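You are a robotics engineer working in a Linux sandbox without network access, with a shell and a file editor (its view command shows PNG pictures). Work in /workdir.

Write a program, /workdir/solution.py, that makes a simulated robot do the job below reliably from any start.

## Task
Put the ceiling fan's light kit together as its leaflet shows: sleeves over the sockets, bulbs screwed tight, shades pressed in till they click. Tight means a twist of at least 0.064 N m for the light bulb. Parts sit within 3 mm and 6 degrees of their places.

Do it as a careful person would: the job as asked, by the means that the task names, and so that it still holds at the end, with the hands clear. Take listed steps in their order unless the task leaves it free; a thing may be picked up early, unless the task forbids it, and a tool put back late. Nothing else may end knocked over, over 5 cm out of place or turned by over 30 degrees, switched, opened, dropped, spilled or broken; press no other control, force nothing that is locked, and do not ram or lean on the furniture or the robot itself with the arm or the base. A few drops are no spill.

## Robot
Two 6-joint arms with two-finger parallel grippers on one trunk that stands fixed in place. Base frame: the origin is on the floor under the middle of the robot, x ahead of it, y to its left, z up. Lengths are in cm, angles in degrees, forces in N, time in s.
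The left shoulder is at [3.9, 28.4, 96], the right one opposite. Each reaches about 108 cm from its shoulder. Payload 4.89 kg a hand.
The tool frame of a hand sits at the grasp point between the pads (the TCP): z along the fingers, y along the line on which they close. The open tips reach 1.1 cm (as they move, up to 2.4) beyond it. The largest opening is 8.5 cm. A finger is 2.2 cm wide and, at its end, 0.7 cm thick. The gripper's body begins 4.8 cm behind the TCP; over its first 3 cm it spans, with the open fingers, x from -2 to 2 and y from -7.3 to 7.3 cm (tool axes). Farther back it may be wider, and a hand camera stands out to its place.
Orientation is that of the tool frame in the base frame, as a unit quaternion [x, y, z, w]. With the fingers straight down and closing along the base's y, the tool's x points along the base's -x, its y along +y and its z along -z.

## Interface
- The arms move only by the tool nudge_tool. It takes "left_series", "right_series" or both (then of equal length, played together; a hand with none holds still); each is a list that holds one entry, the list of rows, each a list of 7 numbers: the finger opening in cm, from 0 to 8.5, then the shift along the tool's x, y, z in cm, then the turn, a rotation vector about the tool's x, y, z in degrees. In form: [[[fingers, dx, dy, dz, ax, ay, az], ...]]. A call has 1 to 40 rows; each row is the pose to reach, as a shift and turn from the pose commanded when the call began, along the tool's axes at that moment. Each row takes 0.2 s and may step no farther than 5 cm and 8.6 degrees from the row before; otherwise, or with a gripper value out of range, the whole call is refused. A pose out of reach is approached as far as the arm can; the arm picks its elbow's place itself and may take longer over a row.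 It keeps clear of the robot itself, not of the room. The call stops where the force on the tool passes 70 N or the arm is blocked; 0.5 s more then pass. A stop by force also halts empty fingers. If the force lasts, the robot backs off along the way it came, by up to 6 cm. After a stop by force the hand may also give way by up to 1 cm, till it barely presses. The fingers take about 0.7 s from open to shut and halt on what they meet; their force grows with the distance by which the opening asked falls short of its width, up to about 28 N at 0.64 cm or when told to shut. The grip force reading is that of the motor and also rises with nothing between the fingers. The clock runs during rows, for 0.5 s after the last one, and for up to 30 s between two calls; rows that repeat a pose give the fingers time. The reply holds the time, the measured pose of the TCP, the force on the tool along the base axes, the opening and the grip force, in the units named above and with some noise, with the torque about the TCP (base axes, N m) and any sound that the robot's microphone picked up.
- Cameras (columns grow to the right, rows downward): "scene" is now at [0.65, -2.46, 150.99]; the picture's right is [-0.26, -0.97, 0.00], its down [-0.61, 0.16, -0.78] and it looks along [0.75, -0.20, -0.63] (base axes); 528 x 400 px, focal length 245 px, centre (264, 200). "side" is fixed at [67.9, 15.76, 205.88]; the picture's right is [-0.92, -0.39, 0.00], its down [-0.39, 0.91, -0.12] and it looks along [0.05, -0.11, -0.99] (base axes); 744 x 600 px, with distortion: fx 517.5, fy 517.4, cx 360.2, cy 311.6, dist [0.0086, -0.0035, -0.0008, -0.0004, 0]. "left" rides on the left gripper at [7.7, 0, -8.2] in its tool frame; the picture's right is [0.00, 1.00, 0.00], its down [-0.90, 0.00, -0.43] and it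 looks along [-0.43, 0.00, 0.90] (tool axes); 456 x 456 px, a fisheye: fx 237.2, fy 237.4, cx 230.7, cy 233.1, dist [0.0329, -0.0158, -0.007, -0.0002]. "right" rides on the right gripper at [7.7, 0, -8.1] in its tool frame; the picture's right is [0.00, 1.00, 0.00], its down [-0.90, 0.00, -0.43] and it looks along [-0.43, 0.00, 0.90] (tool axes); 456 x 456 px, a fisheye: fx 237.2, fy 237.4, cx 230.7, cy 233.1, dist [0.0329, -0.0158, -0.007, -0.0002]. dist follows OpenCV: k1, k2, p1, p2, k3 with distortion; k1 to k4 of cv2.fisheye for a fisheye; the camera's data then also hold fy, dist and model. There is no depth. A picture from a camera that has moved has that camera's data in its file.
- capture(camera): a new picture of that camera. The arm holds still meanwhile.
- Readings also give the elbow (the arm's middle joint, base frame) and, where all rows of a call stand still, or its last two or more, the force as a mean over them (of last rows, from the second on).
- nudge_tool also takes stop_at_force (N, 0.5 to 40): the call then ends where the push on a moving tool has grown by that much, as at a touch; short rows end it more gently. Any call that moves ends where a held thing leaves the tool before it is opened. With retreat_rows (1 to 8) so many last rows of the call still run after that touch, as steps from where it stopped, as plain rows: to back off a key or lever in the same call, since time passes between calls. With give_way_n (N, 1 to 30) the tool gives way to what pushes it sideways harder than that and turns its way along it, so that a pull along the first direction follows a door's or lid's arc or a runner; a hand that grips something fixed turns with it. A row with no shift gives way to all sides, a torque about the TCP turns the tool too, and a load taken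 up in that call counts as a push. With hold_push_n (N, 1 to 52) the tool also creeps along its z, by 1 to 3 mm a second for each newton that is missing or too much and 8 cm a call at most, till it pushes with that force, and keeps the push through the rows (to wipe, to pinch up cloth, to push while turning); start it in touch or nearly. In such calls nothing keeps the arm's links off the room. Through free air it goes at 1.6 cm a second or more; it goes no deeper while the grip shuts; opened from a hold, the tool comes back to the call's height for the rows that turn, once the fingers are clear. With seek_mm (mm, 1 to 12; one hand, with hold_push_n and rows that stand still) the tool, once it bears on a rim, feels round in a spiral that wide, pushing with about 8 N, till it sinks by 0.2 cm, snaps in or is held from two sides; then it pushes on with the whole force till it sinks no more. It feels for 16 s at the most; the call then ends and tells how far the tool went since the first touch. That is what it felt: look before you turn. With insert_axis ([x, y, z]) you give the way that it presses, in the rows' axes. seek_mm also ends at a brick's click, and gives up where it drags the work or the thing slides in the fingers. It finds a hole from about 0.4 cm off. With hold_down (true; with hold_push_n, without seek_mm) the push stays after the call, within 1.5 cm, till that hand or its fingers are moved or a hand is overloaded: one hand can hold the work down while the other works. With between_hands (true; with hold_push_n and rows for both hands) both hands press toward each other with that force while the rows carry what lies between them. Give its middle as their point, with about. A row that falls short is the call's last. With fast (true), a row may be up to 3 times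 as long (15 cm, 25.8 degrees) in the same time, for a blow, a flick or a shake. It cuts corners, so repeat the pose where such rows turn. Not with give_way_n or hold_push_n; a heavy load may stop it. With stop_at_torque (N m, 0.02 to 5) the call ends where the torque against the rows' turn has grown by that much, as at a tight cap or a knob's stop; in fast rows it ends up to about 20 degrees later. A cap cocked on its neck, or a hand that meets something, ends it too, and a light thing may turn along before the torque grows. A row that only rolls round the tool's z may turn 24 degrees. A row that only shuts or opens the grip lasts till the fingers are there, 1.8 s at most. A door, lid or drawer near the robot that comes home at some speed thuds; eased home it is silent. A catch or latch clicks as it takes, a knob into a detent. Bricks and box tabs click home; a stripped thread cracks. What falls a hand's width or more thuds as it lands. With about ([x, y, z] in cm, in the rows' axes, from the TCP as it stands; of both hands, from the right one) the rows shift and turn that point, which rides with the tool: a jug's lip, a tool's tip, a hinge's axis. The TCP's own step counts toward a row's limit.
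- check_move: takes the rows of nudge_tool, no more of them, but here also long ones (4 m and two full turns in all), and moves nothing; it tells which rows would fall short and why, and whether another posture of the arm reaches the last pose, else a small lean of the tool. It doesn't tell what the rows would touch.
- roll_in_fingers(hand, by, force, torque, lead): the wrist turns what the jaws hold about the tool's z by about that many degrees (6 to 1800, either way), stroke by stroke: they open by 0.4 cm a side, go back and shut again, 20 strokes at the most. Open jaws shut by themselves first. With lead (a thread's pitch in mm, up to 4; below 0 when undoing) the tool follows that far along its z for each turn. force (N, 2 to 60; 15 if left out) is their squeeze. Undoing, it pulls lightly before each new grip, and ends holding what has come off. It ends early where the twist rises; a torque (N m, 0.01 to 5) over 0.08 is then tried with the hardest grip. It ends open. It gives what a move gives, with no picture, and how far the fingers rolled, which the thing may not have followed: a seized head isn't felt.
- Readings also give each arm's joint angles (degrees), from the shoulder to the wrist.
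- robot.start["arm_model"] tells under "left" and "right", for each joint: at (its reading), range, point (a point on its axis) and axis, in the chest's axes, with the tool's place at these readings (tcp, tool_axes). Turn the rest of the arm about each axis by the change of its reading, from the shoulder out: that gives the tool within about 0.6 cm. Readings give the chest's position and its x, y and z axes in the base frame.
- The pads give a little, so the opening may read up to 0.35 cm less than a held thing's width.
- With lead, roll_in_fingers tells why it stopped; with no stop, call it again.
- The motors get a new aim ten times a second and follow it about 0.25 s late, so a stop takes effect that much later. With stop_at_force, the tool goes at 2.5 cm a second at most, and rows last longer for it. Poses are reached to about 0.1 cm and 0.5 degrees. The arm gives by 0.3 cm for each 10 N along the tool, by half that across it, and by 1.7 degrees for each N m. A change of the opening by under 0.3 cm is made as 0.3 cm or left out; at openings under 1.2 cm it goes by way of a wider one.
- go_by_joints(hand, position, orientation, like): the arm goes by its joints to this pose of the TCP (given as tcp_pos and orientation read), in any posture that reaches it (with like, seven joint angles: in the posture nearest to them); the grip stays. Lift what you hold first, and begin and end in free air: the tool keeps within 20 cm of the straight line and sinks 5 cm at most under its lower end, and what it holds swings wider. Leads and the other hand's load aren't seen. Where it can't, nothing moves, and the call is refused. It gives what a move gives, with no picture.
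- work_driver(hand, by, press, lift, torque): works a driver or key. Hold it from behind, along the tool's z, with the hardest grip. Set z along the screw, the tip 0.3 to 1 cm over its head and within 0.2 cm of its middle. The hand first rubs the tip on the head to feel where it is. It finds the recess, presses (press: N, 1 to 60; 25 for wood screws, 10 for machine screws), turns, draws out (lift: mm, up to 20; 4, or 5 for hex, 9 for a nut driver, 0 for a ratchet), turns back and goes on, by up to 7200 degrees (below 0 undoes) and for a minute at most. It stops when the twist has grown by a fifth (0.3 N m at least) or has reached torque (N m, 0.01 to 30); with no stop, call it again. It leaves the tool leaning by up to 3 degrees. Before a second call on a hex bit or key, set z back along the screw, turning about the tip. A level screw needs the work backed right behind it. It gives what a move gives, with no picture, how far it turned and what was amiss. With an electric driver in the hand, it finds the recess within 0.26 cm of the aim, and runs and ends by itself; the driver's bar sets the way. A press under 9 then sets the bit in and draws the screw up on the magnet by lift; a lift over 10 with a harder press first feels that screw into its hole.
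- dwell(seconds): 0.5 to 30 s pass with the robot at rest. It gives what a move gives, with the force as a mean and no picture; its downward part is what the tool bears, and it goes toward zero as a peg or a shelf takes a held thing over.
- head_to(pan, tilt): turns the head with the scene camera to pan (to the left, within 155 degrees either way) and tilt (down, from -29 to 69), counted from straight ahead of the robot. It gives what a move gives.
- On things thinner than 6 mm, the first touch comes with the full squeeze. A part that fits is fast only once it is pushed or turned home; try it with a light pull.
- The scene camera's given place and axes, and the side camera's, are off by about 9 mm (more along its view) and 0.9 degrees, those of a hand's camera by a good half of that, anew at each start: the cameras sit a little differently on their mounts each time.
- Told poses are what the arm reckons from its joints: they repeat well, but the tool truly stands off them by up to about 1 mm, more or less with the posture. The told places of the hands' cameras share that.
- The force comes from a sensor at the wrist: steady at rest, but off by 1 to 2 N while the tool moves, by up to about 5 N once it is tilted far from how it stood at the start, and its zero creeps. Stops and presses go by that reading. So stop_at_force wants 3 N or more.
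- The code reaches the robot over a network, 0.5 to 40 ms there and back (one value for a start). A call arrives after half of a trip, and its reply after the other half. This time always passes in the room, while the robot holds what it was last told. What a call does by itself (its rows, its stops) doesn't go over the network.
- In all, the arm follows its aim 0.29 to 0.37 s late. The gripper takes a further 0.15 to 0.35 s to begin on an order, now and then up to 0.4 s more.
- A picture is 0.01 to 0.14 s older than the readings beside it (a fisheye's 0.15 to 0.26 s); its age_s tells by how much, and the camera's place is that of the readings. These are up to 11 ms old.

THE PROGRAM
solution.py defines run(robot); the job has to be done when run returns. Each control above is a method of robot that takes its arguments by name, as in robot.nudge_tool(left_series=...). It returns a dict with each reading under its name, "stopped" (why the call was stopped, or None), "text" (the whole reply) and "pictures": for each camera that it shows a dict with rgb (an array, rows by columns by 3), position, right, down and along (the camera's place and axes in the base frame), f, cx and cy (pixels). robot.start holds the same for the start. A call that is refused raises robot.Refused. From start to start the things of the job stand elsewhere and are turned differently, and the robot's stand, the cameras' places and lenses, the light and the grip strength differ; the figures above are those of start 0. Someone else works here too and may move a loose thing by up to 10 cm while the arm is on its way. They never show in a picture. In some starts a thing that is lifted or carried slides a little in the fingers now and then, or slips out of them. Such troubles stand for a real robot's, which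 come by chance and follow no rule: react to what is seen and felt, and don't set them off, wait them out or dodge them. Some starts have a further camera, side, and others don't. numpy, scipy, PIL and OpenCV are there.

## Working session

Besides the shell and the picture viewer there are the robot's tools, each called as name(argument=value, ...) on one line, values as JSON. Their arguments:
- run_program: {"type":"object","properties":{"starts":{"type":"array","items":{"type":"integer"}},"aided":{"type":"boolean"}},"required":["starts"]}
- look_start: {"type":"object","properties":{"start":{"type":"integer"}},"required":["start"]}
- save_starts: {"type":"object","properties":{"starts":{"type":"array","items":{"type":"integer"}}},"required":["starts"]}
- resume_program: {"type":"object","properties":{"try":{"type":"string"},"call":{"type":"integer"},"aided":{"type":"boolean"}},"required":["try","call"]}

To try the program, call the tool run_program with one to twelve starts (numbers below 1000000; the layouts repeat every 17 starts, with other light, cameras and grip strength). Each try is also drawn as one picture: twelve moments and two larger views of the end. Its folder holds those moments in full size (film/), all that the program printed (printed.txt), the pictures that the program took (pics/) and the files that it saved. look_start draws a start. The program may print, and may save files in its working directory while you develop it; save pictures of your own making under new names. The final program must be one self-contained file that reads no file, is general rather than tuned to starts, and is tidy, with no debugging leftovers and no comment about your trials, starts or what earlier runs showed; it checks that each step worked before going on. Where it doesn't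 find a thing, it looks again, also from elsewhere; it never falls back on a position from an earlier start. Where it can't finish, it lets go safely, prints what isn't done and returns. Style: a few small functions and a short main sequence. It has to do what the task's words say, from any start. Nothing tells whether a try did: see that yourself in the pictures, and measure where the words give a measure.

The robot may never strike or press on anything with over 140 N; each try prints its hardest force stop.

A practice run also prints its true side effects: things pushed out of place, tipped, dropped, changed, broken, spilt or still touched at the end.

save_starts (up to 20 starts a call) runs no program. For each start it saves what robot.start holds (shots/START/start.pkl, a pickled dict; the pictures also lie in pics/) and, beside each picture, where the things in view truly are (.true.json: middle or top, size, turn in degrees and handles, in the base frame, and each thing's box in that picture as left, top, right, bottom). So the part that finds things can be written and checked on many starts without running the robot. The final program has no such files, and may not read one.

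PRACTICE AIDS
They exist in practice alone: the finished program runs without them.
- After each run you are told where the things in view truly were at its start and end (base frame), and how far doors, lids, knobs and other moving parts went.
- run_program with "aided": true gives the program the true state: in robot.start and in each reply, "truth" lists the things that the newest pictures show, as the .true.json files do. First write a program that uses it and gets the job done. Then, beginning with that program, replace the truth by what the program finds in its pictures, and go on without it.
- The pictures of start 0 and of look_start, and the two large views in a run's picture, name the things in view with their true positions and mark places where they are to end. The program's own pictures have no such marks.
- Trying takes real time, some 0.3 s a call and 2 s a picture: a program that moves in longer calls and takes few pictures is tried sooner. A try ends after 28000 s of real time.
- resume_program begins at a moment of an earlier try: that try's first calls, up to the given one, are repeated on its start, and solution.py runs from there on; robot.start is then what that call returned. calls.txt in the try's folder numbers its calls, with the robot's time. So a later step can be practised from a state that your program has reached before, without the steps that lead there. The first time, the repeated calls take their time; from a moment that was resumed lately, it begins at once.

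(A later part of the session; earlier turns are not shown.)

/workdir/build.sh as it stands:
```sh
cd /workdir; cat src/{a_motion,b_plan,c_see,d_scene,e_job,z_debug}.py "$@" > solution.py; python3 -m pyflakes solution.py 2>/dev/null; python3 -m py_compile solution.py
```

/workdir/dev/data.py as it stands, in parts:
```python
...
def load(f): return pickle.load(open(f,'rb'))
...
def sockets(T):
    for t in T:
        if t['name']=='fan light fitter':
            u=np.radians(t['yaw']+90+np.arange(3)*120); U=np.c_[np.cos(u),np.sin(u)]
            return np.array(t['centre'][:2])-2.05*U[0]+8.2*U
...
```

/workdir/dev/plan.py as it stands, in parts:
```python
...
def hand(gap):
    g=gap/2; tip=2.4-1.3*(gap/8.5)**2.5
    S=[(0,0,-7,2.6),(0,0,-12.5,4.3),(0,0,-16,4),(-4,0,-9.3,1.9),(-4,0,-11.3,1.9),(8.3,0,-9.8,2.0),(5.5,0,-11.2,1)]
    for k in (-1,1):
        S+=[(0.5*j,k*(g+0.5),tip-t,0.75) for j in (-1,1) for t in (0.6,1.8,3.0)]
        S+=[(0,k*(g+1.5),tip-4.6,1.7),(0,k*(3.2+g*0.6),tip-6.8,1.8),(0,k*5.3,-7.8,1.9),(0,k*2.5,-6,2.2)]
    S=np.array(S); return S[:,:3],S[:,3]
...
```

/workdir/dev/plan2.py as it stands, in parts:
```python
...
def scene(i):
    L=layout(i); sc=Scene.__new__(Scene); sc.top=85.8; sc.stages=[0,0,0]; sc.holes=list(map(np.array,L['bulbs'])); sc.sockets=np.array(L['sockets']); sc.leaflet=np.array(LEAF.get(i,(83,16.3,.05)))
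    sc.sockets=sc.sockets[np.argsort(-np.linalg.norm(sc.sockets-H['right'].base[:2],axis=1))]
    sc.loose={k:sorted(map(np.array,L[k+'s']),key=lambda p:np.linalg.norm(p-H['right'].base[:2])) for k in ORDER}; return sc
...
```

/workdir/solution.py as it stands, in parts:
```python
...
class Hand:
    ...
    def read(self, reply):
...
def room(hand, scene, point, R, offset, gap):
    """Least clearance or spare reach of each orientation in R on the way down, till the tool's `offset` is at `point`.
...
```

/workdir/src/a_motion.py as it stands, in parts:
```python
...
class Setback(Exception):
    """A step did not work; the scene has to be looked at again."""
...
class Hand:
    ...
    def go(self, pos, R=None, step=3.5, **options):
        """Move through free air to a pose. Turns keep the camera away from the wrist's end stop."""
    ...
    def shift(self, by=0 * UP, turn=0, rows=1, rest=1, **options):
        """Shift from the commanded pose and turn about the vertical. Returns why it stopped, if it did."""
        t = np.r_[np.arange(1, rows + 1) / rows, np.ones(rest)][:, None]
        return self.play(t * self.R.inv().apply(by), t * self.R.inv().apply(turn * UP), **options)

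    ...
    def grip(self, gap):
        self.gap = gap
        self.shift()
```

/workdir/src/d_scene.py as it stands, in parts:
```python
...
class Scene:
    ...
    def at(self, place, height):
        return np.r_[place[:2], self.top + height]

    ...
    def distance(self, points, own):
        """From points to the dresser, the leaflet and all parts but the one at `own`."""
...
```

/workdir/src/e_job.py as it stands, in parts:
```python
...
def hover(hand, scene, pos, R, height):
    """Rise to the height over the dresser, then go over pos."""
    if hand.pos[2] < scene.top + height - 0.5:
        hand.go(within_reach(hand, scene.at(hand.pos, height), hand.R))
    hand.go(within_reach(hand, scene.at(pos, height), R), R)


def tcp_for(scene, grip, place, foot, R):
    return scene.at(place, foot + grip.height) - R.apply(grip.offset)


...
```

run_program(starts=[1,2], aided=true)

```text
start 1: the program ran to its end; ended at 464 s after 192 calls; force stops 0; side effects: none; picture: runs/045_start1/film.png
truly, at the start (base frame, cm): fan light fitter middle [84.1, -13.6, 89.6], turned -102.0 degrees; socket sleeve middle [69.7, 12.2, 87.5], turned -14.0 degrees; socket sleeve middle [82.3, 12.7, 87.5], turned 2.0 degrees; socket sleeve middle [92.2, 12.8, 87.5], turned -8.0 degrees; light bulb middle [75.5, 4.6, 90.5], turned -5.0 degrees; bell shade middle [73.1, -37.7, 90.2], turned 11.0 degrees; light bulb middle [82.0, 4.0, 90.5], turned -5.0 degrees; bell shade middle [88.4, -35.6, 90.2], turned 12.0 degrees; light bulb middle [88.5, 3.5, 90.5], turned -5.0 degrees; bell shade middle [80.3, -51.0, 90.2], turned 4.0 degrees; bulb holder middle [82.0, 4.0, 86.9], turned -95.0 degrees
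truly, at the end (base frame, cm): fan light fitter middle [84.1, -13.6, 89.6], turned -102.0 degrees; socket sleeve middle [77.5, 10.1, 86.9], turned 96.0 degrees; socket sleeve middle [90.2, -14.8, 91.5], turned -5.0 degrees; socket sleeve middle [79.1, 21.2, 86.9], turned -138.0 degrees; light bulb middle [75.5, 4.6, 90.5], turned -5.0 degrees; bell shade middle [73.1, -37.7, 90.2], turned 11.0 degrees; light bulb middle [82.0, 4.0, 90.5], turned -5.0 degrees; bell shade middle [88.4, -35.6, 90.2], turned 12.0 degrees; light bulb middle [88.5, 3.5, 90.5], turned -5.0 degrees; bell shade middle [80.3, -51.0, 90.2], turned 4.0 degrees
truly, parts that move: hall chest first right drawer slides from 0 (shut) to 300 (open) mm: 0 at the start, 0 to 0 on the way, 0 at the end; hall chest first centre drawer slides from 0 (shut) to 300 (open) mm: 0 at the start, 0 to 0 on the way, 0 at the end; hall chest first left drawer slides from 0 (shut) to 300 (open) mm: 0 at the start, 0 to 0 on the way, 0 at the end; hall chest second centre drawer slides from 0 (shut) to 300 (open) mm: 0 at the start, 0 to 0 on the way, 0 at the end
sleeve 1: practice drop
sleeve 1: the fallen sleeve is out of reach
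sleeve 2: practice drop
sleeve 2: the fallen sleeve is out of reach
sleeve 2: the sleeve is not where it was
sleeve 2: the sleeve is not where it was
sleeve 2: the fallen sleeve is out of reach
sleeve 2: the fallen sleeve is out of reach
Not done: sleeve 2, sleeve 3, bulb 1, bulb 2, bulb 3, shade 1, shade 2, shade 3

start 2: the program ran to its end; ended at 1278 s after 517 calls; force stops 0; side effects: fan bulb1 on the floor; picture: runs/045_start2/film.png
truly, at the start (base frame, cm): fan light fitter middle [86.8, -18.2, 89.6], turned -95.0 degrees; socket sleeve middle [83.3, 6.7, 87.5], turned -29.0 degrees; socket sleeve middle [75.3, 7.3, 87.5], turned 18.0 degrees; socket sleeve middle [88.9, 9.5, 87.5], turned 13.0 degrees; light bulb middle [69.9, -0.9, 90.5], turned -2.0 degrees; bell shade middle [75.1, -38.1, 90.2], turned 4.0 degrees; light bulb middle [76.4, -1.1, 90.5], turned -2.0 degrees; bell shade middle [92.2, -37.3, 90.2], turned 17.0 degrees; light bulb middle [82.9, -1.3, 90.5], turned -2.0 degrees; bell shade middle [83.0, -52.3, 90.2], turned 12.0 degrees
truly, at the end (base frame, cm): fan light fitter middle [87.0, -18.4, 89.6], turned -98.0 degrees; socket sleeve middle [81.9, -10.6, 91.5], turned 80.0 degrees; socket sleeve middle [93.1, -19.2, 91.5], turned 125.0 degrees; socket sleeve middle [80.0, -24.6, 91.5], turned -9.0 degrees; light bulb middle [93.1, -19.2, 96.0], turned 52.0 degrees; bell shade middle [75.1, -38.1, 90.2], turned 4.0 degrees; light bulb middle [19.1, 0.5, 6.2], turned -154.0 degrees; bell shade middle [92.2, -37.3, 90.2], turned 17.0 degrees; light bulb middle [81.9, -10.5, 96.0], turned 59.0 degrees; bell shade middle [83.0, -52.3, 90.2], turned 12.0 degrees
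truly, parts that move: hall chest first right drawer slides from 0 (shut) to 300 (open) mm: 0 at the start, 0 to 0 on the way, 0 at the end; hall chest first centre drawer slides from 0 (shut) to 300 (open) mm: 0 at the start, 0 to 0 on the way, 0 at the end; hall chest first left drawer slides from 0 (shut) to 300 (open) mm: 0 at the start, 0 to 0 on the way, 0 at the end; hall chest second centre drawer slides from 0 (shut) to 300 (open) mm: 0 at the start, 0 to 0 on the way, 0 at the end; hall chest second right drawer slides from 0 (shut) to 300 (open) mm: 0 at the start, 0 to 0 on the way, 0 at the end
sleeve 1: practice drop
sleeve 2: practice drop
bulb 1: tight with 0.25 N m
bulb 2: practice drop
bulb 2: tight with 0.17 N m
bulb 3: no loose bulb is to be seen
bulb 3: no loose bulb is to be seen
bulb 3: no loose bulb is to be seen
bulb 3: no loose bulb is to be seen
bulb 3: no loose bulb is to be seen
bulb 3: no loose bulb is to be seen
Not done: bulb 3, shade 1, shade 2, shade 3
```

```bash
cd /workdir; for s in 1 2; do echo == $s; grep -nE '^>> (fallen|stand up|chosen|sleeve|bulb|refind)|stand_up' runs/045_start$s/log.txt | cut -c1-220 | head -70; done
```

```text
== 1
31:>> bulb (([81.75 4.25], 0.59), ([75.50 4.75], 0.58), ([88.25 3.50], 0.56), ([84.25 -53.50], 0.25), ([93.00 -36.75], 0.23), ([77.25 -54.25], 0.22), ([82.25 13.00], 0.21), ([92.25 13.00], 0.19))
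32:>> sleeve (([82.25 12.75], 0.57), ([69.50 12.25], 0.51), ([92.00 13.00], 0.41), ([62.50 32.00], 0.15), ([62.25 30.00], 0.10), ([60.25 32.25], 0.07), ([65.00 -47.75], 0.07), ([83.50 28.50], 0.06))
34:>> chosen sleeve 0 1.30 10 [69.56 12.36]
38:>> refind sleeve [69.56 12.36] [-0.01 -0.02] 0.90
42:>> refind sleeve [69.55 12.34] [-0.03 0.01] 0.93
78:>> bulb (([81.75 4.25], 0.60), ([88.25 3.50], 0.55), ([75.50 4.75], 0.52), ([96.00 16.50], 0.28), ([92.75 -37.75], 0.24), ([77.50 -54.75], 0.23), ([84.75 -53.00], 0.23), ([71.25 -42.25], 0.21))
79:>> sleeve (([82.25 12.75], 0.52), ([92.00 13.00], 0.39), ([61.75 33.00], 0.11), ([59.75 33.00], 0.09), ([59.75 27.25], 0.07), ([61.75 28.75], 0.07), ([84.00 11.75], 0.07), ([61.75 26.75], 0.06))
81:>> fallen 87.05 [77.42 10.25 5.53 1.44] 0.53
100:>> bulb (([82.00 4.25], 0.55), ([75.50 4.75], 0.54), ([88.25 3.50], 0.53), ([96.50 15.75], 0.30), ([92.25 13.00], 0.26), ([93.00 -35.75], 0.26), ([84.25 -53.25], 0.20), ([83.25 16.50], 0.19))
101:>> sleeve (([82.25 12.75], 0.54), ([92.00 12.75], 0.36), ([60.75 24.00], 0.12), ([60.75 27.00], 0.09), ([60.75 29.75], 0.09), ([62.75 27.75], 0.08), ([62.75 23.50], 0.08), ([103.50 33.75], 0.08))
103:>> chosen sleeve 0 1.30 15 [82.20 12.74]
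107:>> refind sleeve [82.20 12.74] [0.02 0.07] 0.92
111:>> refind sleeve [82.22 12.81] [-0.03 0.03] 0.92
141:>> chosen sleeve 1 0.65 40 [92.07 12.83]
145:>> refind sleeve [92.07 12.83] [0.04 0.11] 0.90
149:>> refind sleeve [92.11 12.94] [-0.03 0.04] 0.29
155:>> refind sleeve [92.11 12.94] [-0.05 0.03] 0.86
159:>> refind sleeve [92.05 12.97] [0.05 0.02] 0.19
193:>> bulb (([81.75 4.25], 0.62), ([88.25 3.50], 0.56), ([75.50 4.75], 0.55), ([96.00 16.75], 0.26), ([84.50 -53.00], 0.24), ([93.00 -36.00], 0.23), ([77.50 -54.75], 0.22), ([92.25 -38.25], 0.22))
194:>> sleeve (([93.25 30.50], 0.06), ([61.75 -3.25], 0.06), ([61.75 1.00], 0.06), ([61.75 26.75], 0.06), ([83.50 28.50], 0.06), ([61.75 3.00], 0.05), ([60.50 19.00], 0.05), ([61.75 33.25], 0.05))
196:>> fallen 87.05 [78.95 21.25 137.47 9.08] 0.61
215:>> bulb (([81.75 4.25], 0.57), ([88.25 3.75], 0.52), ([75.25 4.75], 0.52), ([96.50 16.00], 0.28), ([84.25 -53.50], 0.25), ([93.00 -35.50], 0.24), ([90.25 -14.75], 0.24), ([77.25 -54.75], 0.19))
216:>> sleeve (([62.50 31.75], 0.18), ([62.50 27.25], 0.14), ([60.50 26.00], 0.12), ([60.50 31.75], 0.09), ([62.50 29.75], 0.08), ([65.00 -48.25], 0.08), ([83.50 28.50], 0.06), ([63.00 -47.75], 0.05))
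218:>> chosen sleeve 1 1.30 10 [62.53 31.70]
221:>> refind sleeve [62.53 31.70] [0.36 0.60] 0.03
241:>> bulb (([82.00 4.25], 0.55), ([75.25 4.75], 0.54), ([88.50 3.75], 0.49), ([96.50 15.75], 0.28), ([90.25 -14.75], 0.24), ([84.25 -53.25], 0.24), ([93.00 -36.25], 0.22), ([70.50 -41.50], 0.20))
242:>> sleeve (([62.75 31.00], 0.17), ([60.75 30.75], 0.11), ([62.75 29.00], 0.10), ([60.75 26.00], 0.08), ([62.75 26.50], 0.08), ([62.75 1.00], 0.08), ([83.50 28.50], 0.07), ([60.75 28.50], 0.07))
244:>> chosen sleeve 1 1.30 10 [62.74 31.01]
247:>> refind sleeve [62.74 31.01] [-1.44 -0.21] 0.02
267:>> bulb (([81.75 4.25], 0.65), ([88.25 3.50], 0.55), ([75.25 4.75], 0.55), ([93.00 -36.25], 0.26), ([95.75 16.75], 0.25), ([84.50 -53.25], 0.25), ([77.50 -54.75], 0.24), ([90.25 -14.75], 0.23))
268:>> sleeve (([61.50 33.25], 0.08), ([61.50 29.00], 0.08), ([61.50 27.00], 0.08), ([59.50 33.25], 0.08), ([61.50 31.25], 0.07), ([59.50 27.50], 0.06), ([83.50 28.50], 0.06), ([59.50 31.25], 0.06))
270:>> fallen 87.05 [78.89 21.24 138.59 7.83] 0.62
289:>> bulb (([81.75 4.25], 0.58), ([88.25 3.75], 0.56), ([75.25 4.75], 0.55), ([96.50 15.75], 0.29), ([93.25 -35.75], 0.25), ([90.25 -14.50], 0.24), ([84.50 -53.00], 0.21), ([83.25 16.75], 0.19))
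290:>> sleeve (([62.75 26.00], 0.10), ([60.75 25.50], 0.09), ([62.75 30.25], 0.09), ([60.75 28.75], 0.09), ([62.75 28.25], 0.07), ([63.00 0.25], 0.07), ([83.50 28.50], 0.07), ([83.50 26.75], 0.06))
292:>> fallen 87.05 [78.64 21.60 128.93 0.00] 0.55
== 2
31:>> bulb (([83.00 -1.50], 0.57), ([76.50 -1.25], 0.57), ([70.00 -1.00], 0.53), ([87.25 -55.00], 0.26), ([97.25 -38.00], 0.22), ([80.50 -56.25], 0.22), ([95.25 -41.25], 0.21), ([75.50 7.25], 0.21))
32:>> sleeve (([75.50 7.25], 0.48), ([89.00 9.25], 0.44), ([83.50 6.50], 0.40), ([62.75 31.75], 0.12), ([62.75 2.00], 0.08), ([62.75 27.50], 0.07), ([62.50 19.00], 0.06), ([60.75 31.50], 0.06))
34:>> chosen sleeve 0 1.30 10 [75.44 7.15]
38:>> refind sleeve [75.44 7.15] [-0.03 0.01] 0.87
42:>> refind sleeve [75.42 7.16] [-0.06 0.02] 0.89
79:>> bulb (([76.50 -1.25], 0.59), ([83.00 -1.50], 0.58), ([70.00 -1.00], 0.56), ([96.75 15.50], 0.26), ([97.00 -36.75], 0.26), ([96.50 -40.25], 0.24), ([87.50 -54.50], 0.24), ([80.75 -56.50], 0.23))
80:>> sleeve (([89.00 9.50], 0.45), ([83.25 6.50], 0.43), ([62.00 32.75], 0.09), ([60.00 32.00], 0.09), ([61.25 17.50], 0.08), ([62.00 28.50], 0.06), ([87.00 10.00], 0.06), ([61.25 19.50], 0.06))
82:>> fallen 87.14 [74.32 7.54 117.86 -5.32] 0.51
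83:>> stand up 0.92 [117.86 165.32 -180.00] [69.00 -30.00] [0.00 110.00 0.00]
84:57 t134 r stand_up/hover/go [71.45 4.97 113.74] zyz [118 165 180] F [-0.3 -1.   0.7] tw 0.00 w 4.01 
85:58 t136 r stand_up/hover/go [74.59 7.09 100.88] zyz [118 165 180] F [-0.7 -0.7  0.4] tw 0.01 w 4.01 
87:59 t142 r stand_up/grasp/go [74.55 7.17 88.83] zyz [118 165 180] F [-0.4 -0.7  0.9] tw 0.01 w 4.01 
91:61 t146 r stand_up/grasp/go [74.49 7.13 91.73] zyz [118 165 180] F [-0.3 -0.8 -0.3] tw 0.02 w 2.24 
107:72 t177 r stand_up/sweep/go [63.70 -29.94 117.00] zyz [  0 110   0] F [ 0.6 -1.9 -1.2] tw 0.01 w 3.95 
108:73 t181 r stand_up/sweep/go [77.97 -50.98 116.85] zyz [  7 180   0] F [-0.3 -0.4 -0.1] tw 0.01 w 3.95 
109:74 picture 074_stand_up_sweep
110:75 t183 r stand_up/sweep/go [77.98 -26.95 117.16] zyz [  7 180   0] F [-0.8 -0.9 -0.1] tw 0.01 w 3.95 
111:76 picture 076_stand_up_sweep
112:77 t186 r stand_up/sweep/go [70.02 -2.98 117.04] zyz [ 93 180  87] F [-0.1 -1.  -0.1] tw -0.00 w 3.95 
113:78 picture 078_stand_up_sweep
114:79 t188 r stand_up/sweep/go [88.03 -6.97 117.00] zyz [ 37 150   0] F [-0.3 -1.4 -0.1] tw 0.02 w 3.95 
115:80 picture 080_stand_up_sweep
116:81 t191 r stand_up/sweep/go [89.90 -27.04 116.96] zyz [  7 155   0] F [ 0.1 -1.1  0. ] tw 0.01 w 3.95 
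117:82 picture 082_stand_up_sweep
118:83 t193 r stand_up/sweep/go [90.05 -50.96 116.99] zyz [  7 155   0] F [ 0.3 -1.  -0.5] tw -0.02 w 3.95 
119:84 picture 084_stand_up_sweep
121:>> bulb (([70.00 -1.00], 0.60), ([83.00 -1.50], 0.56), ([76.50 -1.25], 0.56), ([97.25 14.50], 0.30), ([97.25 -38.25], 0.26), ([87.50 -54.25], 0.23), ([72.75 -42.25], 0.21), ([92.50 -42.25], 0.19))
122:>> sleeve (([89.00 9.25], 0.45), ([69.25 -30.00], 0.44), ([83.25 6.50], 0.38), ([63.00 29.75], 0.11), ([63.00 25.50], 0.10), ([61.00 24.00], 0.10), ([61.00 29.50], 0.09), ([63.00 27.75], 0.08))
124:>> chosen sleeve 0 1.30 10 [69.15 -30.03]
128:>> refind sleeve [69.15 -30.03] [-0.07 0.01] 0.91
132:>> refind sleeve [69.07 -30.02] [-0.02 0.01] 0.61
162:>> chosen sleeve 1 1.30 10 [83.38 6.52]
166:>> refind sleeve [83.38 6.52] [-0.02 0.02] 0.81
170:>> refind sleeve [83.36 6.55] [-0.07 0.01] 0.43
206:>> bulb (([76.50 -1.25], 0.59), ([83.00 -1.50], 0.57), ([70.00 -1.00], 0.57), ([97.25 -37.00], 0.26), ([96.75 15.50], 0.25), ([87.50 -54.75], 0.24), ([93.25 -18.75], 0.23), ([78.75 -41.25], 0.23))
207:>> sleeve (([89.00 9.25], 0.49), ([62.00 33.00], 0.13), ([60.00 32.75], 0.08), ([87.00 10.00], 0.06), ([84.50 27.75], 0.05), ([91.00 8.75], 0.05), ([84.75 21.00], 0.05), ([60.00 27.75], 0.04))
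209:>> fallen 87.14 [99.30 6.01 20.93 2.82] 0.61
210:>> stand up 0.72 [20.93 142.18 0.00] [69.00 -30.00] [-86.25 125.00 -180.00]
211:132 t320 r stand_up/hover/go [92.69 2.83 113.95] zyz [ 21 142   1] F [-0.2 -1.6 -0.4] tw -0.01 w 4.01 
212:133 t322 r stand_up/hover/go [96.56 4.70 100.85] zyz [ 21 142   0] F [-0.1 -1.2 -0.3] tw -0.02 w 4.01 
214:134 t328 r stand_up/grasp/go [98.27 5.65 88.52] zyz [ 21 142   0] F [ 0.  -1.3 -0.3] tw -0.03 w 4.01 
218:136 t332 r stand_up/grasp/go [98.36 5.54 91.39] zyz [ 21 143   0] F [ 0.2 -1.2 -1. ] tw 0.00 w 2.24 
234:147 t364 r stand_up/sweep/go [68.73 -25.38 116.95] zyz [ -86  125 -180] F [ 1.2  0.4 -0.3] tw 0.01 w 3.95 
235:148 t368 r stand_up/sweep/go [78.03 -45.24 117.04] zyz [-44 180 -46] F [-0.4  0.1 -0.1] tw 0.00 w 3.95 
236:149 picture 149_stand_up_sweep
237:150 t370 r stand_up/sweep/go [77.98 -21.16 117.08] zyz [ 91 180  89] F [ 0.1 -0.4 -0.2] tw 0.00 w 3.95 
238:151 picture 151_stand_up_sweep
239:152 t373 r stand_up/sweep/go [69.45 2.36 116.99] zyz [ 91 180  89] F [ 0.  -0.6  0.1] tw -0.01 w 3.95 
240:153 picture 153_stand_up_sweep
241:154 t376 r stand_up/sweep/go [87.98 -1.30 116.98] zyz [ 31 150  -1] F [-0.4 -0.8 -0.1] tw -0.01 w 3.95 
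242:155 picture 155_stand_up_sweep
243:156 t378 r stand_up/sweep/go [90.04 -21.19 116.94] zyz [  3 155   1] F [ 0.  -0.7 -0.5] tw -0.00 w 3.95 
244:157 picture 157_stand_up_sweep
245:158 t381 r stand_up/sweep/go [89.87 -45.27 117.11] zyz [  1 155  -1] F [ 0.2 -0.5 -0.1] tw 0.01 w 3.95 
246:159 picture 159_stand_up_sweep
248:>> bulb (([83.00 -1.50], 0.58), ([76.50 -1.25], 0.58), ([70.00 -1.00], 0.52), ([97.25 14.75], 0.28), ([93.25 -18.75], 0.27), ([87.25 -55.00], 0.25), ([96.75 -39.75], 0.25), ([80.50 -56.25], 0.21))
249:>> sleeve (([69.00 -30.50], 0.47), ([89.00 9.25], 0.47), ([63.00 31.50], 0.12), ([63.00 1.50], 0.09), ([60.75 25.75], 0.08), ([62.75 27.25], 0.07), ([67.00 -31.00], 0.06), ([65.50 -48.25], 0.06))
251:>> chosen sleeve 1 1.30 10 [69.04 -30.42]
255:>> refind sleeve [69.04 -30.42] [-0.06 -0.02] 0.88
259:>> refind sleeve [68.98 -30.44] [-0.03 0.02] 0.61
287:>> chosen sleeve 2 1.30 20 [89.01 9.35]
291:>> refind sleeve [89.01 9.35] [-0.02 0.03] 0.94
295:>> refind sleeve [88.99 9.38] [-0.05 0.02] 0.57
325:>> chosen bulb 0 1.30 10 [69.92 -1.04]
328:>> refind bulb [69.92 -1.04] [-0.03 -0.03] 0.84
332:>> refind bulb [69.89 -1.07] [-0.02 0.06] 0.59
562:>> chosen bulb 1 1.30 0 [76.47 -1.22]
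565:>> refind bulb [76.47 -1.22] [-0.09 -0.04] 0.80
569:>> refind bulb [76.37 -1.26] [0.00 0.03] 0.76
600:>> bulb (([83.00 -1.50], 0.54), ([97.25 14.75], 0.29), ([80.00 -24.25], 0.28), ([87.50 -54.50], 0.26), ([97.00 -39.00], 0.25), ([82.25 -10.25], 0.23), ([72.75 -42.25], 0.21), ([92.50 -42.50], 0.18))
```

View /workdir/runs/045_start1/film.png

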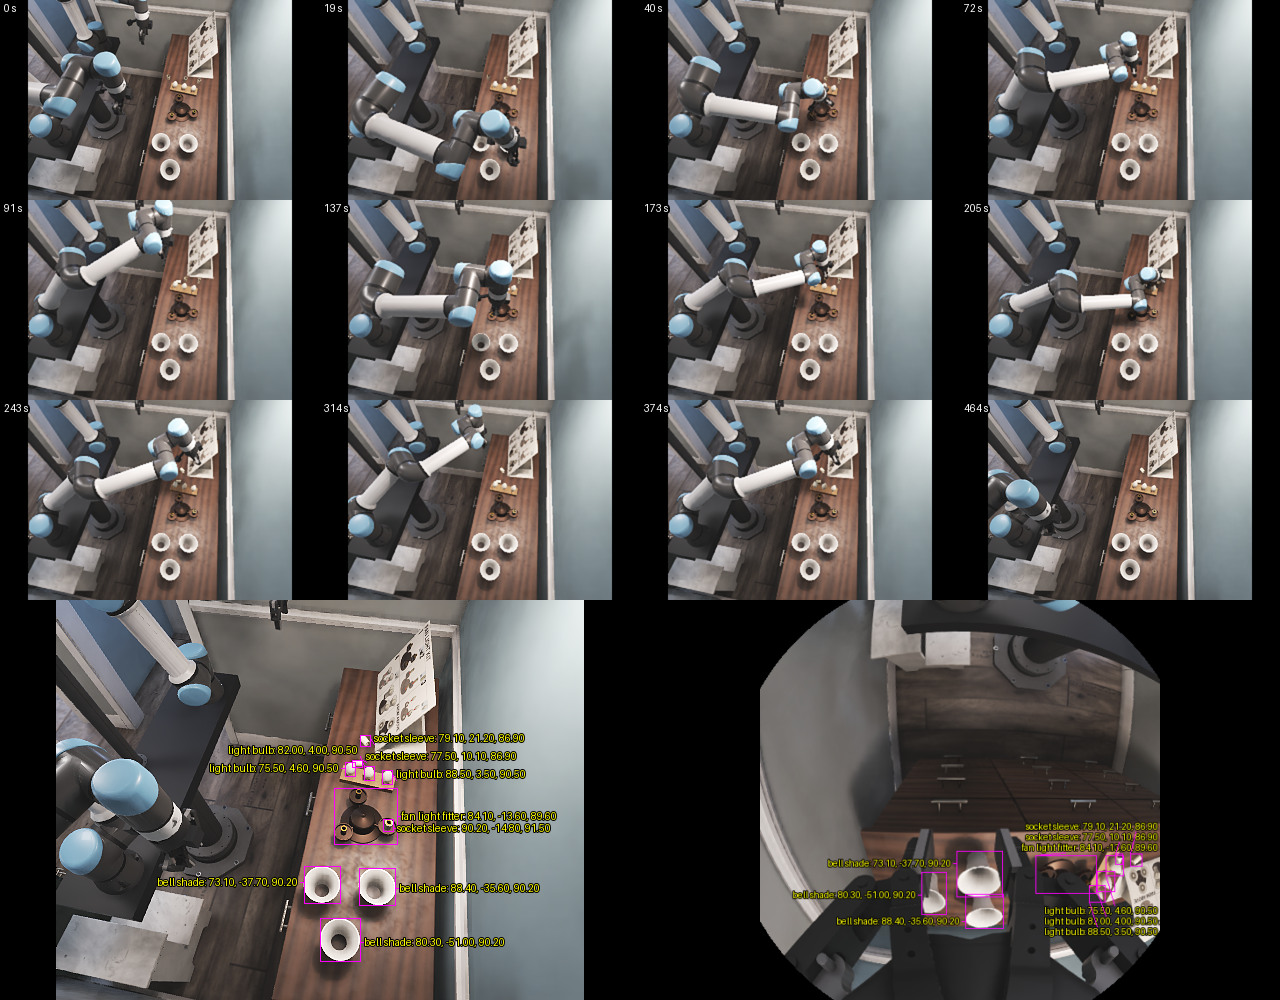

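```bash
cd /workdir; cat > dev/t23.py <<'EOF'
_line_up, _n = line_up, {}
def line_up(hand, scene, socket, R):
    """Practice only: let a bulb topple on a free spot of the dresser."""
    kind = hand.load.kind; _n[kind] = _n.get(kind, 0) + 1
    if kind == 'bulb' and _n[kind] in (1, 3):
        spots = np.array([(x, y) for x in range(74, 92, 2) for y in range(-30, 12, 2)], float)
        spot = max(spots, key=lambda s: scene.distance(scene.at(s, 9)[None], np.zeros(2))[0] - 0.02 * abs(s[0] - 78) + 0 * s[1])
        free = [np.linalg.norm(np.array([*scene.sockets, *sum(scene.loose.values(), []), *scene.holes]) - s, axis=1).min() for s in spots]
        spot = spots[int(np.argmax(free))]
        pos = tcp_for(scene, hand.load.grip, spot, 1.0, hand.R)
        hover(hand, scene, pos, hand.R, hand.load.grip.carry)
        hand.go(pos, Rot.from_euler('z', 0, degrees=True) * hand.R, step=1.5)
        gap, hand.gap, hand.load = hand.gap, 8.0, None
        hand.shift(rest=8)
        hand.dropped = True
        print('dropped at', spot)
        raise Setback('practice drop')
    _line_up(hand, scene, socket, R)
_screw = screw_bulb
def screw_bulb(hand, scene, socket):
    if socket == 1: raise SystemExit
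    _screw(hand, scene, socket)
_run = run
def run(robot):
    try: _run(robot)
    except SystemExit: print('practice over')
EOF
bash build.sh dev/t23.py
```

```text
(no output)
```

run_program(starts=[2,6], aided=true)

```text
start 2: the program ran to its end; ended at 643 s after 294 calls; force stops 0; side effects: none; picture: runs/046_start2/film.png
truly, at the start (base frame, cm): fan light fitter middle [86.8, -18.2, 89.6], turned -95.0 degrees; socket sleeve middle [83.3, 6.7, 87.5], turned -29.0 degrees; socket sleeve middle [75.3, 7.3, 87.5], turned 18.0 degrees; socket sleeve middle [88.9, 9.5, 87.5], turned 13.0 degrees; light bulb middle [69.9, -0.9, 90.5], turned -2.0 degrees; bell shade middle [75.1, -38.1, 90.2], turned 4.0 degrees; light bulb middle [76.4, -1.1, 90.5], turned -2.0 degrees; bell shade middle [92.2, -37.3, 90.2], turned 17.0 degrees; light bulb middle [82.9, -1.3, 90.5], turned -2.0 degrees; bell shade middle [83.0, -52.3, 90.2], turned 12.0 degrees
truly, at the end (base frame, cm): fan light fitter middle [87.1, -18.4, 89.6], turned -97.0 degrees; socket sleeve middle [81.9, -10.6, 91.5], turned -68.0 degrees; socket sleeve middle [93.3, -19.1, 91.5], turned 14.0 degrees; socket sleeve middle [80.2, -24.6, 91.5], turned -3.0 degrees; light bulb middle [93.3, -19.1, 96.0], turned 53.0 degrees; bell shade middle [75.1, -38.1, 90.2], turned 4.0 degrees; light bulb middle [81.9, -10.6, 96.7], turned -46.0 degrees; bell shade middle [92.2, -37.3, 90.2], turned 17.0 degrees; light bulb middle [82.9, -1.4, 90.5], turned -1.0 degrees; bell shade middle [83.0, -52.3, 90.2], turned 12.0 degrees; bulb holder middle [76.4, -1.3, 86.9], turned -91.0 degrees; hall chest first centre drawer middle [79.9, -3.0, 72.1], slid to 0.0 (shut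 0.0, open 30.0)
truly, parts that move: hall chest first right drawer slides from 0 (shut) to 300 (open) mm: 0 at the start, 0 to 0 on the way, 0 at the end; hall chest first centre drawer slides from 0 (shut) to 300 (open) mm: 0 at the start, 0 to 0 on the way, 0 at the end; hall chest first left drawer slides from 0 (shut) to 300 (open) mm: 0 at the start, 0 to 0 on the way, 0 at the end; hall chest second centre drawer slides from 0 (shut) to 300 (open) mm: 0 at the start, 0 to 0 on the way, 0 at the end
sleeve 3: the sleeve is not where it was
bulb 1: the right hand did not get there: 
bulb 1: tight with 0.26 N m
bulb 2: the right hand did not get there: 
practice over

start 6: the program ran to its end; ended at 588 s after 292 calls; force stops 0; side effects: none; picture: runs/046_start6/film.png
truly, at the start (base frame, cm): fan light fitter middle [83.8, -19.4, 89.6], turned -91.0 degrees; socket sleeve middle [80.8, 8.6, 87.5], turned -18.0 degrees; socket sleeve middle [78.2, 16.4, 87.5], turned 17.0 degrees; socket sleeve middle [76.0, 5.5, 87.5], turned 11.0 degrees; light bulb middle [73.6, -1.8, 90.5], turned 0.0 degrees; bell shade middle [74.3, -37.1, 90.2], turned -6.0 degrees; light bulb middle [80.1, -1.7, 90.5], turned 0.0 degrees; bell shade middle [97.3, -38.9, 90.2], turned 6.0 degrees; light bulb middle [86.6, -1.7, 90.5], turned 0.0 degrees; bell shade middle [89.6, -55.0, 90.2], turned 20.0 degrees; bulb holder middle [80.1, -1.7, 86.9], turned -90.0 degrees
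truly, at the end (base frame, cm): fan light fitter middle [83.9, -19.2, 89.6], turned -93.0 degrees; socket sleeve middle [78.2, -11.7, 91.5], turned -38.0 degrees; socket sleeve middle [77.5, -26.0, 91.5], turned -10.0 degrees; socket sleeve middle [90.1, -19.5, 91.5], turned -69.0 degrees; light bulb middle [90.1, -19.5, 96.0], turned 65.0 degrees; bell shade middle [74.3, -37.1, 90.2], turned -6.0 degrees; light bulb middle [78.2, -11.8, 96.7], turned -52.0 degrees; bell shade middle [97.3, -38.9, 90.2], turned 6.0 degrees; light bulb middle [86.6, -1.8, 90.5], turned 1.0 degrees; bell shade middle [89.6, -55.0, 90.2], turned 20.0 degrees; bulb holder middle [80.1, -1.9, 86.9], turned -89.0 degrees; hall chest first centre drawer middle [79.9, -3.0, 72.1], slid to 0.0 (shut 0.0, open 30.0); hall chest first right drawer middle [79.9, -45.0, 72.1], slid to 0.0 (shut 0.0, open 30.0)
truly, parts that move: hall chest first right drawer slides from 0 (shut) to 300 (open) mm: 0 at the start, 0 to 0 on the way, 0 at the end; hall chest first centre drawer slides from 0 (shut) to 300 (open) mm: 0 at the start, 0 to 0 on the way, 0 at the end; hall chest first left drawer slides from 0 (shut) to 300 (open) mm: 0 at the start, 0 to 0 on the way, 0 at the end; hall chest second centre drawer slides from 0 (shut) to 300 (open) mm: 0 at the start, 0 to 0 on the way, 0 at the end; hall chest second left drawer slides from 0 (shut) to 300 (open) mm: 0 at the start, 0 to 0 on the way, 0 at the end; hall chest second right drawer slides from 0 (shut) to 300 (open) mm: 0 at the start, 0 to 0 on the way, 0 at the end
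sleeve 1: the sleeve is not where it was
bulb 1: the right hand did not get there: 
bulb 1: tight with 0.23 N m
bulb 2: the right hand did not get there: 
practice over
```

```bash
cd /workdir; grep -n -B1 -A3 'line_up/go' runs/046_start2/log.txt | sed -n '/chosen bulb/,$p' | head -5; grep -n -A22 'chosen bulb 0' runs/046_start2/log.txt | cut -c1-200 | head -40; cat dev/rs.py; cat dev/t21.py | head -30
```

```text
182:>> chosen bulb 0 1.30 10 [69.89 -1.03]
183-109 t232 r take/hover/go [69.81 -1.00 106.87] zyz [ -3 170  -1] F [-0.1 -1.  -0.2] tw 0.02 w 4.96 
184-110 picture 110_fetch_and_put_on_take
185->> refind bulb [69.89 -1.03] [0.00 -0.04] 0.83
186-111 t235 r fetch_and_put_on/take/go [69.74 -1.05 94.54] zyz [ -3 170  -1] F [-0.2 -0.5  0.3] tw -0.01 w 4.96 
187-       t bulb [69.9, -0.9, 90.5] 0
188-112 picture 112_fetch_and_put_on_take
189->> refind bulb [69.90 -1.07] [-0.04 0.06] 0.59
190-113 t237 r take/grasp/go [69.73 -1.07 91.60] zyz [ -1 170   2] F [ 0.  -0.8  0. ] tw 0.00 w 4.96 
191-       t bulb [69.9, -0.9, 90.5] 0
192-114 t239 r grasp/grip/shift [69.73 -1.08 91.61] zyz [ -1 170   2] F [ 0.  -0.9  2.6] tw -0.00 w 3.44 
193-       t bulb [69.9, -1.1, 90.6] 2
194-115 t241 r take/grasp/go [69.69 -1.09 94.48] zyz [ -4 170  -1] F [-0.1 -0.7 -1. ] tw 0.00 w 3.44 
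195-       t bulb [69.8, -1.1, 93.5] 2
196-116 t243 r line_up/hover/go [69.71 -1.08 106.90] zyz [ -4 170  -1] F [-0.2 -1.1 -1. ] tw 0.01 w 3.44 
197-117 t245 r line_up/hover/go [80.22 4.02 106.85] zyz [ -4 170  -1] F [-0.1 -0.7 -0.3] tw -0.01 w 3.44 
198-118 t247 r put_on/line_up/go [83.76 6.22 100.94] zyz [ -2 170   1] F [-0.2 -0.7 -0.4] tw 0.00 w 3.44 
199-       t bulb [83.9, 6.2, 99.9] 2
200-119 t249 r set_down/hover/go [80.53 4.18 106.83] zyz [ -2 170   1] F [ 0.3 -0.4 -0.7] tw 0.01 w 3.44 
201-120 t250 r set_down/hover/go [69.73 -1.09 106.94] zyz [ -3 170  -1] F [ 0.2 -0.9 -0.4] tw -0.00 w 3.44 
202-121 t257 r back_off/set_down/shift [69.79 -1.06 94.01] zyz [ -3 170  -1] F [-0.1 -0.8 -0.2] tw -0.02 w 3.44 
203-       t bulb [69.9, -1.1, 93.0] 2
204-122 t261 r set_down/lower/shift [69.81 -1.07 91.62] zyz [ -4 170  -1] F [ 0.1 -0.8  0.7] tw -0.02 w 3.44  the force on the tool changed by as much as was asked; the commanded pose now lies on the 
--
236:>> chosen bulb 0 1.30 10 [70.05 -1.10]
237-142 t302 r take/hover/go [69.95 -1.06 106.75] zyz [ -4 170  -3] F [-0.3 -0.9 -0.1] tw -0.00 w 5.04 
238-143 picture 143_fetch_and_put_on_take
239->> refind bulb [70.05 -1.10] [-0.08 -0.03] 0.85
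240-144 t305 r fetch_and_put_on/take/go [69.90 -1.13 94.50] zyz [  1 170   2] F [-0.1 -0.7  0.3] tw 0.00 w 5.04 
241-       t bulb [70.0, -1.0, 90.5] 0
242-145 picture 145_fetch_and_put_on_take
243->> refind bulb [69.97 -1.14] [-0.01 0.04] 0.61
244-146 t307 r take/grasp/go [69.91 -1.10 91.55] zyz [ -1 170   0] F [ 0.1 -0.5  0.1] tw 0.01 w 5.04 
245-       t bulb [70.0, -1.0, 90.5] 0
246-147 t310 r grasp/grip/shift [69.90 -1.09 91.57] zyz [ -1 170   0] F [ 0.2 -0.7  0.1] tw 0.00 w 3.44 
247-       t bulb [70.0, -1.1, 90.6] 0
248-148 t311 r take/grasp/go [69.78 -1.16 94.52] zyz [ -1 170   0] F [-0.2 -0.4 -0.8] tw 0.00 w 3.44 
249-       t bulb [69.9, -1.2, 93.5] 0
250-149 t313 r line_up/hover/go [69.81 -1.15 106.89] zyz [ -3 170  -1] F [-0.3 -0.6 -0.4] tw 0.01 w 3.44 
251-150 t316 r line_up/hover/go [90.14 -19.71 106.81] zyz [ 54 170  -1] F [-0.4 -0.5 -0.5] tw 0.00 w 3.44 

def restore(robot, run, stages):
    left, right = Hand(robot, 'left'), Hand(robot, 'right'); d = pickle.load(open(f'/workdir/runs/{run}/scene.pk', 'rb'))
    scene = Scene(right); right.mount[:] = d.pop('mount'); scene.__dict__.update(d); scene.stages = stages; scene.surveys = 1; scene.holes = list(scene.loose['bulb'])
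    return left, right, scene
def run(robot):
    right = Hand(robot, 'right'); right.gap = 2.6; out = []
    for k in range(24):
        right.shift(turn=-0.6 if k < 12 else -2, about=[0, 0, 0.8]); out.append(round(float(right.twist), 2))
    print(out, right.sounds, right.width)
    right.grip(5); right.shift(4 * UP, rows=4); right.look()
```

```bash
cd /workdir; python3 - <<'EOF'
import re
s=open('dev/t23.py').read()
a=s.index("        spot = max(spots"); b=s.index("        pos = tcp_for")
s=s[:a]+"""        spots = [s for s in spots if room(hand, scene, scene.at(s, 5.1), Rot.concatenate([hand.R]), hand.load.grip.offset, 8)[0] > 0.8]
        free = [np.linalg.norm(np.array([*scene.sockets, scene.sockets.mean(0), *sum(scene.loose.values(), []), *scene.holes]) - s, axis=1).min() for s in spots]
        spot = spots[int(np.argmax(free))]
"""+s[b:]
open('dev/t23.py','w').write(s)
EOF
bash build.sh dev/t23.py; tail -28 solution.py
```

```text
Hand.play, Hand.look, Hand.read = _play2, _look2, _read2
import warnings; warnings.filterwarnings('ignore', message='Gimbal')
_line_up, _n = line_up, {}
def line_up(hand, scene, socket, R):
    """Practice only: let a bulb topple on a free spot of the dresser."""
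    kind = hand.load.kind; _n[kind] = _n.get(kind, 0) + 1
    if kind == 'bulb' and _n[kind] in (1, 3):
        spots = np.array([(x, y) for x in range(74, 92, 2) for y in range(-30, 12, 2)], float)
        spots = [s for s in spots if room(hand, scene, scene.at(s, 5.1), Rot.concatenate([hand.R]), hand.load.grip.offset, 8)[0] > 0.8]
        free = [np.linalg.norm(np.array([*scene.sockets, scene.sockets.mean(0), *sum(scene.loose.values(), []), *scene.holes]) - s, axis=1).min() for s in spots]
        spot = spots[int(np.argmax(free))]
        pos = tcp_for(scene, hand.load.grip, spot, 1.0, hand.R)
        hover(hand, scene, pos, hand.R, hand.load.grip.carry)
        hand.go(pos, Rot.from_euler('z', 0, degrees=True) * hand.R, step=1.5)
        gap, hand.gap, hand.load = hand.gap, 8.0, None
        hand.shift(rest=8)
        hand.dropped = True
        print('dropped at', spot)
        raise Setback('practice drop')
    _line_up(hand, scene, socket, R)
_screw = screw_bulb
def screw_bulb(hand, scene, socket):
    if socket == 1: raise SystemExit
    _screw(hand, scene, socket)
_run = run
def run(robot):
    try: _run(robot)
    except SystemExit: print('practice over')
```

run_program(starts=[2,6], aided=true)

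```text
start 2: the program ran to its end; ended at 754 s after 327 calls; force stops 0; side effects: none; picture: runs/047_start2/film.png
truly, at the start (base frame, cm): fan light fitter middle [86.8, -18.2, 89.6], turned -95.0 degrees; socket sleeve middle [83.3, 6.7, 87.5], turned -29.0 degrees; socket sleeve middle [75.3, 7.3, 87.5], turned 18.0 degrees; socket sleeve middle [88.9, 9.5, 87.5], turned 13.0 degrees; light bulb middle [69.9, -0.9, 90.5], turned -2.0 degrees; bell shade middle [75.1, -38.1, 90.2], turned 4.0 degrees; light bulb middle [76.4, -1.1, 90.5], turned -2.0 degrees; bell shade middle [92.2, -37.3, 90.2], turned 17.0 degrees; light bulb middle [82.9, -1.3, 90.5], turned -2.0 degrees; bell shade middle [83.0, -52.3, 90.2], turned 12.0 degrees
truly, at the end (base frame, cm): fan light fitter middle [87.0, -18.4, 89.6], turned -102.0 degrees; socket sleeve middle [82.6, -10.2, 91.5], turned -70.0 degrees; socket sleeve middle [93.0, -19.8, 91.5], turned 12.0 degrees; socket sleeve middle [79.5, -24.1, 91.5], turned -9.0 degrees; light bulb middle [80.0, 10.0, 89.8], turned -1.0 degrees; bell shade middle [75.1, -38.1, 90.2], turned 4.0 degrees; light bulb middle [93.0, -19.8, 96.0], turned 57.0 degrees; bell shade middle [92.2, -37.3, 90.2], turned 17.0 degrees; light bulb middle [82.6, -10.2, 96.7], turned 13.0 degrees; bell shade middle [83.0, -52.3, 90.2], turned 12.0 degrees; bulb holder middle [76.6, -1.3, 86.9], turned -91.0 degrees; hall chest first centre drawer middle [79.9, -3.0, 72.1], slid to 0.0 (shut 0.0, open 30.0)
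truly, parts that move: hall chest first right drawer slides from 0 (shut) to 300 (open) mm: 0 at the start, 0 to 0 on the way, 0 at the end; hall chest first centre drawer slides from 0 (shut) to 300 (open) mm: 0 at the start, 0 to 0 on the way, 0 at the end; hall chest first left drawer slides from 0 (shut) to 300 (open) mm: 0 at the start, 0 to 0 on the way, 0 at the end; hall chest second centre drawer slides from 0 (shut) to 300 (open) mm: 0 at the start, 0 to 0 on the way, 0 at the end; hall chest second right drawer slides from 0 (shut) to 300 (open) mm: 0 at the start, 0 to 0 on the way, 0 at the end
dropped at [80. 10.]
bulb 1: practice drop
bulb 1: tight with 0.26 N m
dropped at [ 74. -16.]
bulb 2: practice drop
practice over

start 6: the program ran to its end; ended at 715 s after 312 calls; force stops 0; side effects: none; picture: runs/047_start6/film.png
truly, at the start (base frame, cm): fan light fitter middle [83.8, -19.4, 89.6], turned -91.0 degrees; socket sleeve middle [80.8, 8.6, 87.5], turned -18.0 degrees; socket sleeve middle [78.2, 16.4, 87.5], turned 17.0 degrees; socket sleeve middle [76.0, 5.5, 87.5], turned 11.0 degrees; light bulb middle [73.6, -1.8, 90.5], turned 0.0 degrees; bell shade middle [74.3, -37.1, 90.2], turned -6.0 degrees; light bulb middle [80.1, -1.7, 90.5], turned 0.0 degrees; bell shade middle [97.3, -38.9, 90.2], turned 6.0 degrees; light bulb middle [86.6, -1.7, 90.5], turned 0.0 degrees; bell shade middle [89.6, -55.0, 90.2], turned 20.0 degrees; bulb holder middle [80.1, -1.7, 86.9], turned -90.0 degrees
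truly, at the end (base frame, cm): fan light fitter middle [83.8, -19.2, 89.6], turned -93.0 degrees; socket sleeve middle [78.2, -11.8, 91.5], turned -45.0 degrees; socket sleeve middle [77.3, -25.9, 91.5], turned -9.0 degrees; socket sleeve middle [89.9, -19.6, 91.5], turned 5.0 degrees; light bulb middle [78.1, -11.8, 96.7], turned -57.0 degrees; bell shade middle [74.3, -37.1, 90.2], turned -6.0 degrees; light bulb middle [90.0, -19.6, 96.0], turned 70.0 degrees; bell shade middle [97.3, -38.9, 90.2], turned 6.0 degrees; light bulb middle [86.7, -1.9, 90.5], turned 1.0 degrees; bell shade middle [89.6, -55.0, 90.2], turned 20.0 degrees; bulb holder middle [80.2, -2.0, 86.9], turned -89.0 degrees; hall chest first centre drawer middle [79.9, -3.0, 72.1], slid to 0.0 (shut 0.0, open 30.0); hall chest first right drawer middle [79.9, -45.0, 72.1], slid to 0.0 (shut 0.0, open 30.0)
truly, parts that move: hall chest first right drawer slides from 0 (shut) to 300 (open) mm: 0 at the start, 0 to 0 on the way, 0 at the end; hall chest first centre drawer slides from 0 (shut) to 300 (open) mm: 0 at the start, 0 to 0 on the way, 0 at the end; hall chest first left drawer slides from 0 (shut) to 300 (open) mm: 0 at the start, 0 to 0 on the way, 0 at the end; hall chest second centre drawer slides from 0 (shut) to 300 (open) mm: 0 at the start, 0 to 0 on the way, 0 at the end; hall chest second left drawer slides from 0 (shut) to 300 (open) mm: 0 at the start, 0 to 0 on the way, 0 at the end; hall chest second right drawer slides from 0 (shut) to 300 (open) mm: 0 at the start, 0 to 0 on the way, 0 at the end
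sleeve 1: the sleeve is not where it was
dropped at [76. 10.]
bulb 1: practice drop
bulb 1: tight with 0.20 N m
dropped at [76. 10.]
bulb 2: practice drop
practice over
```

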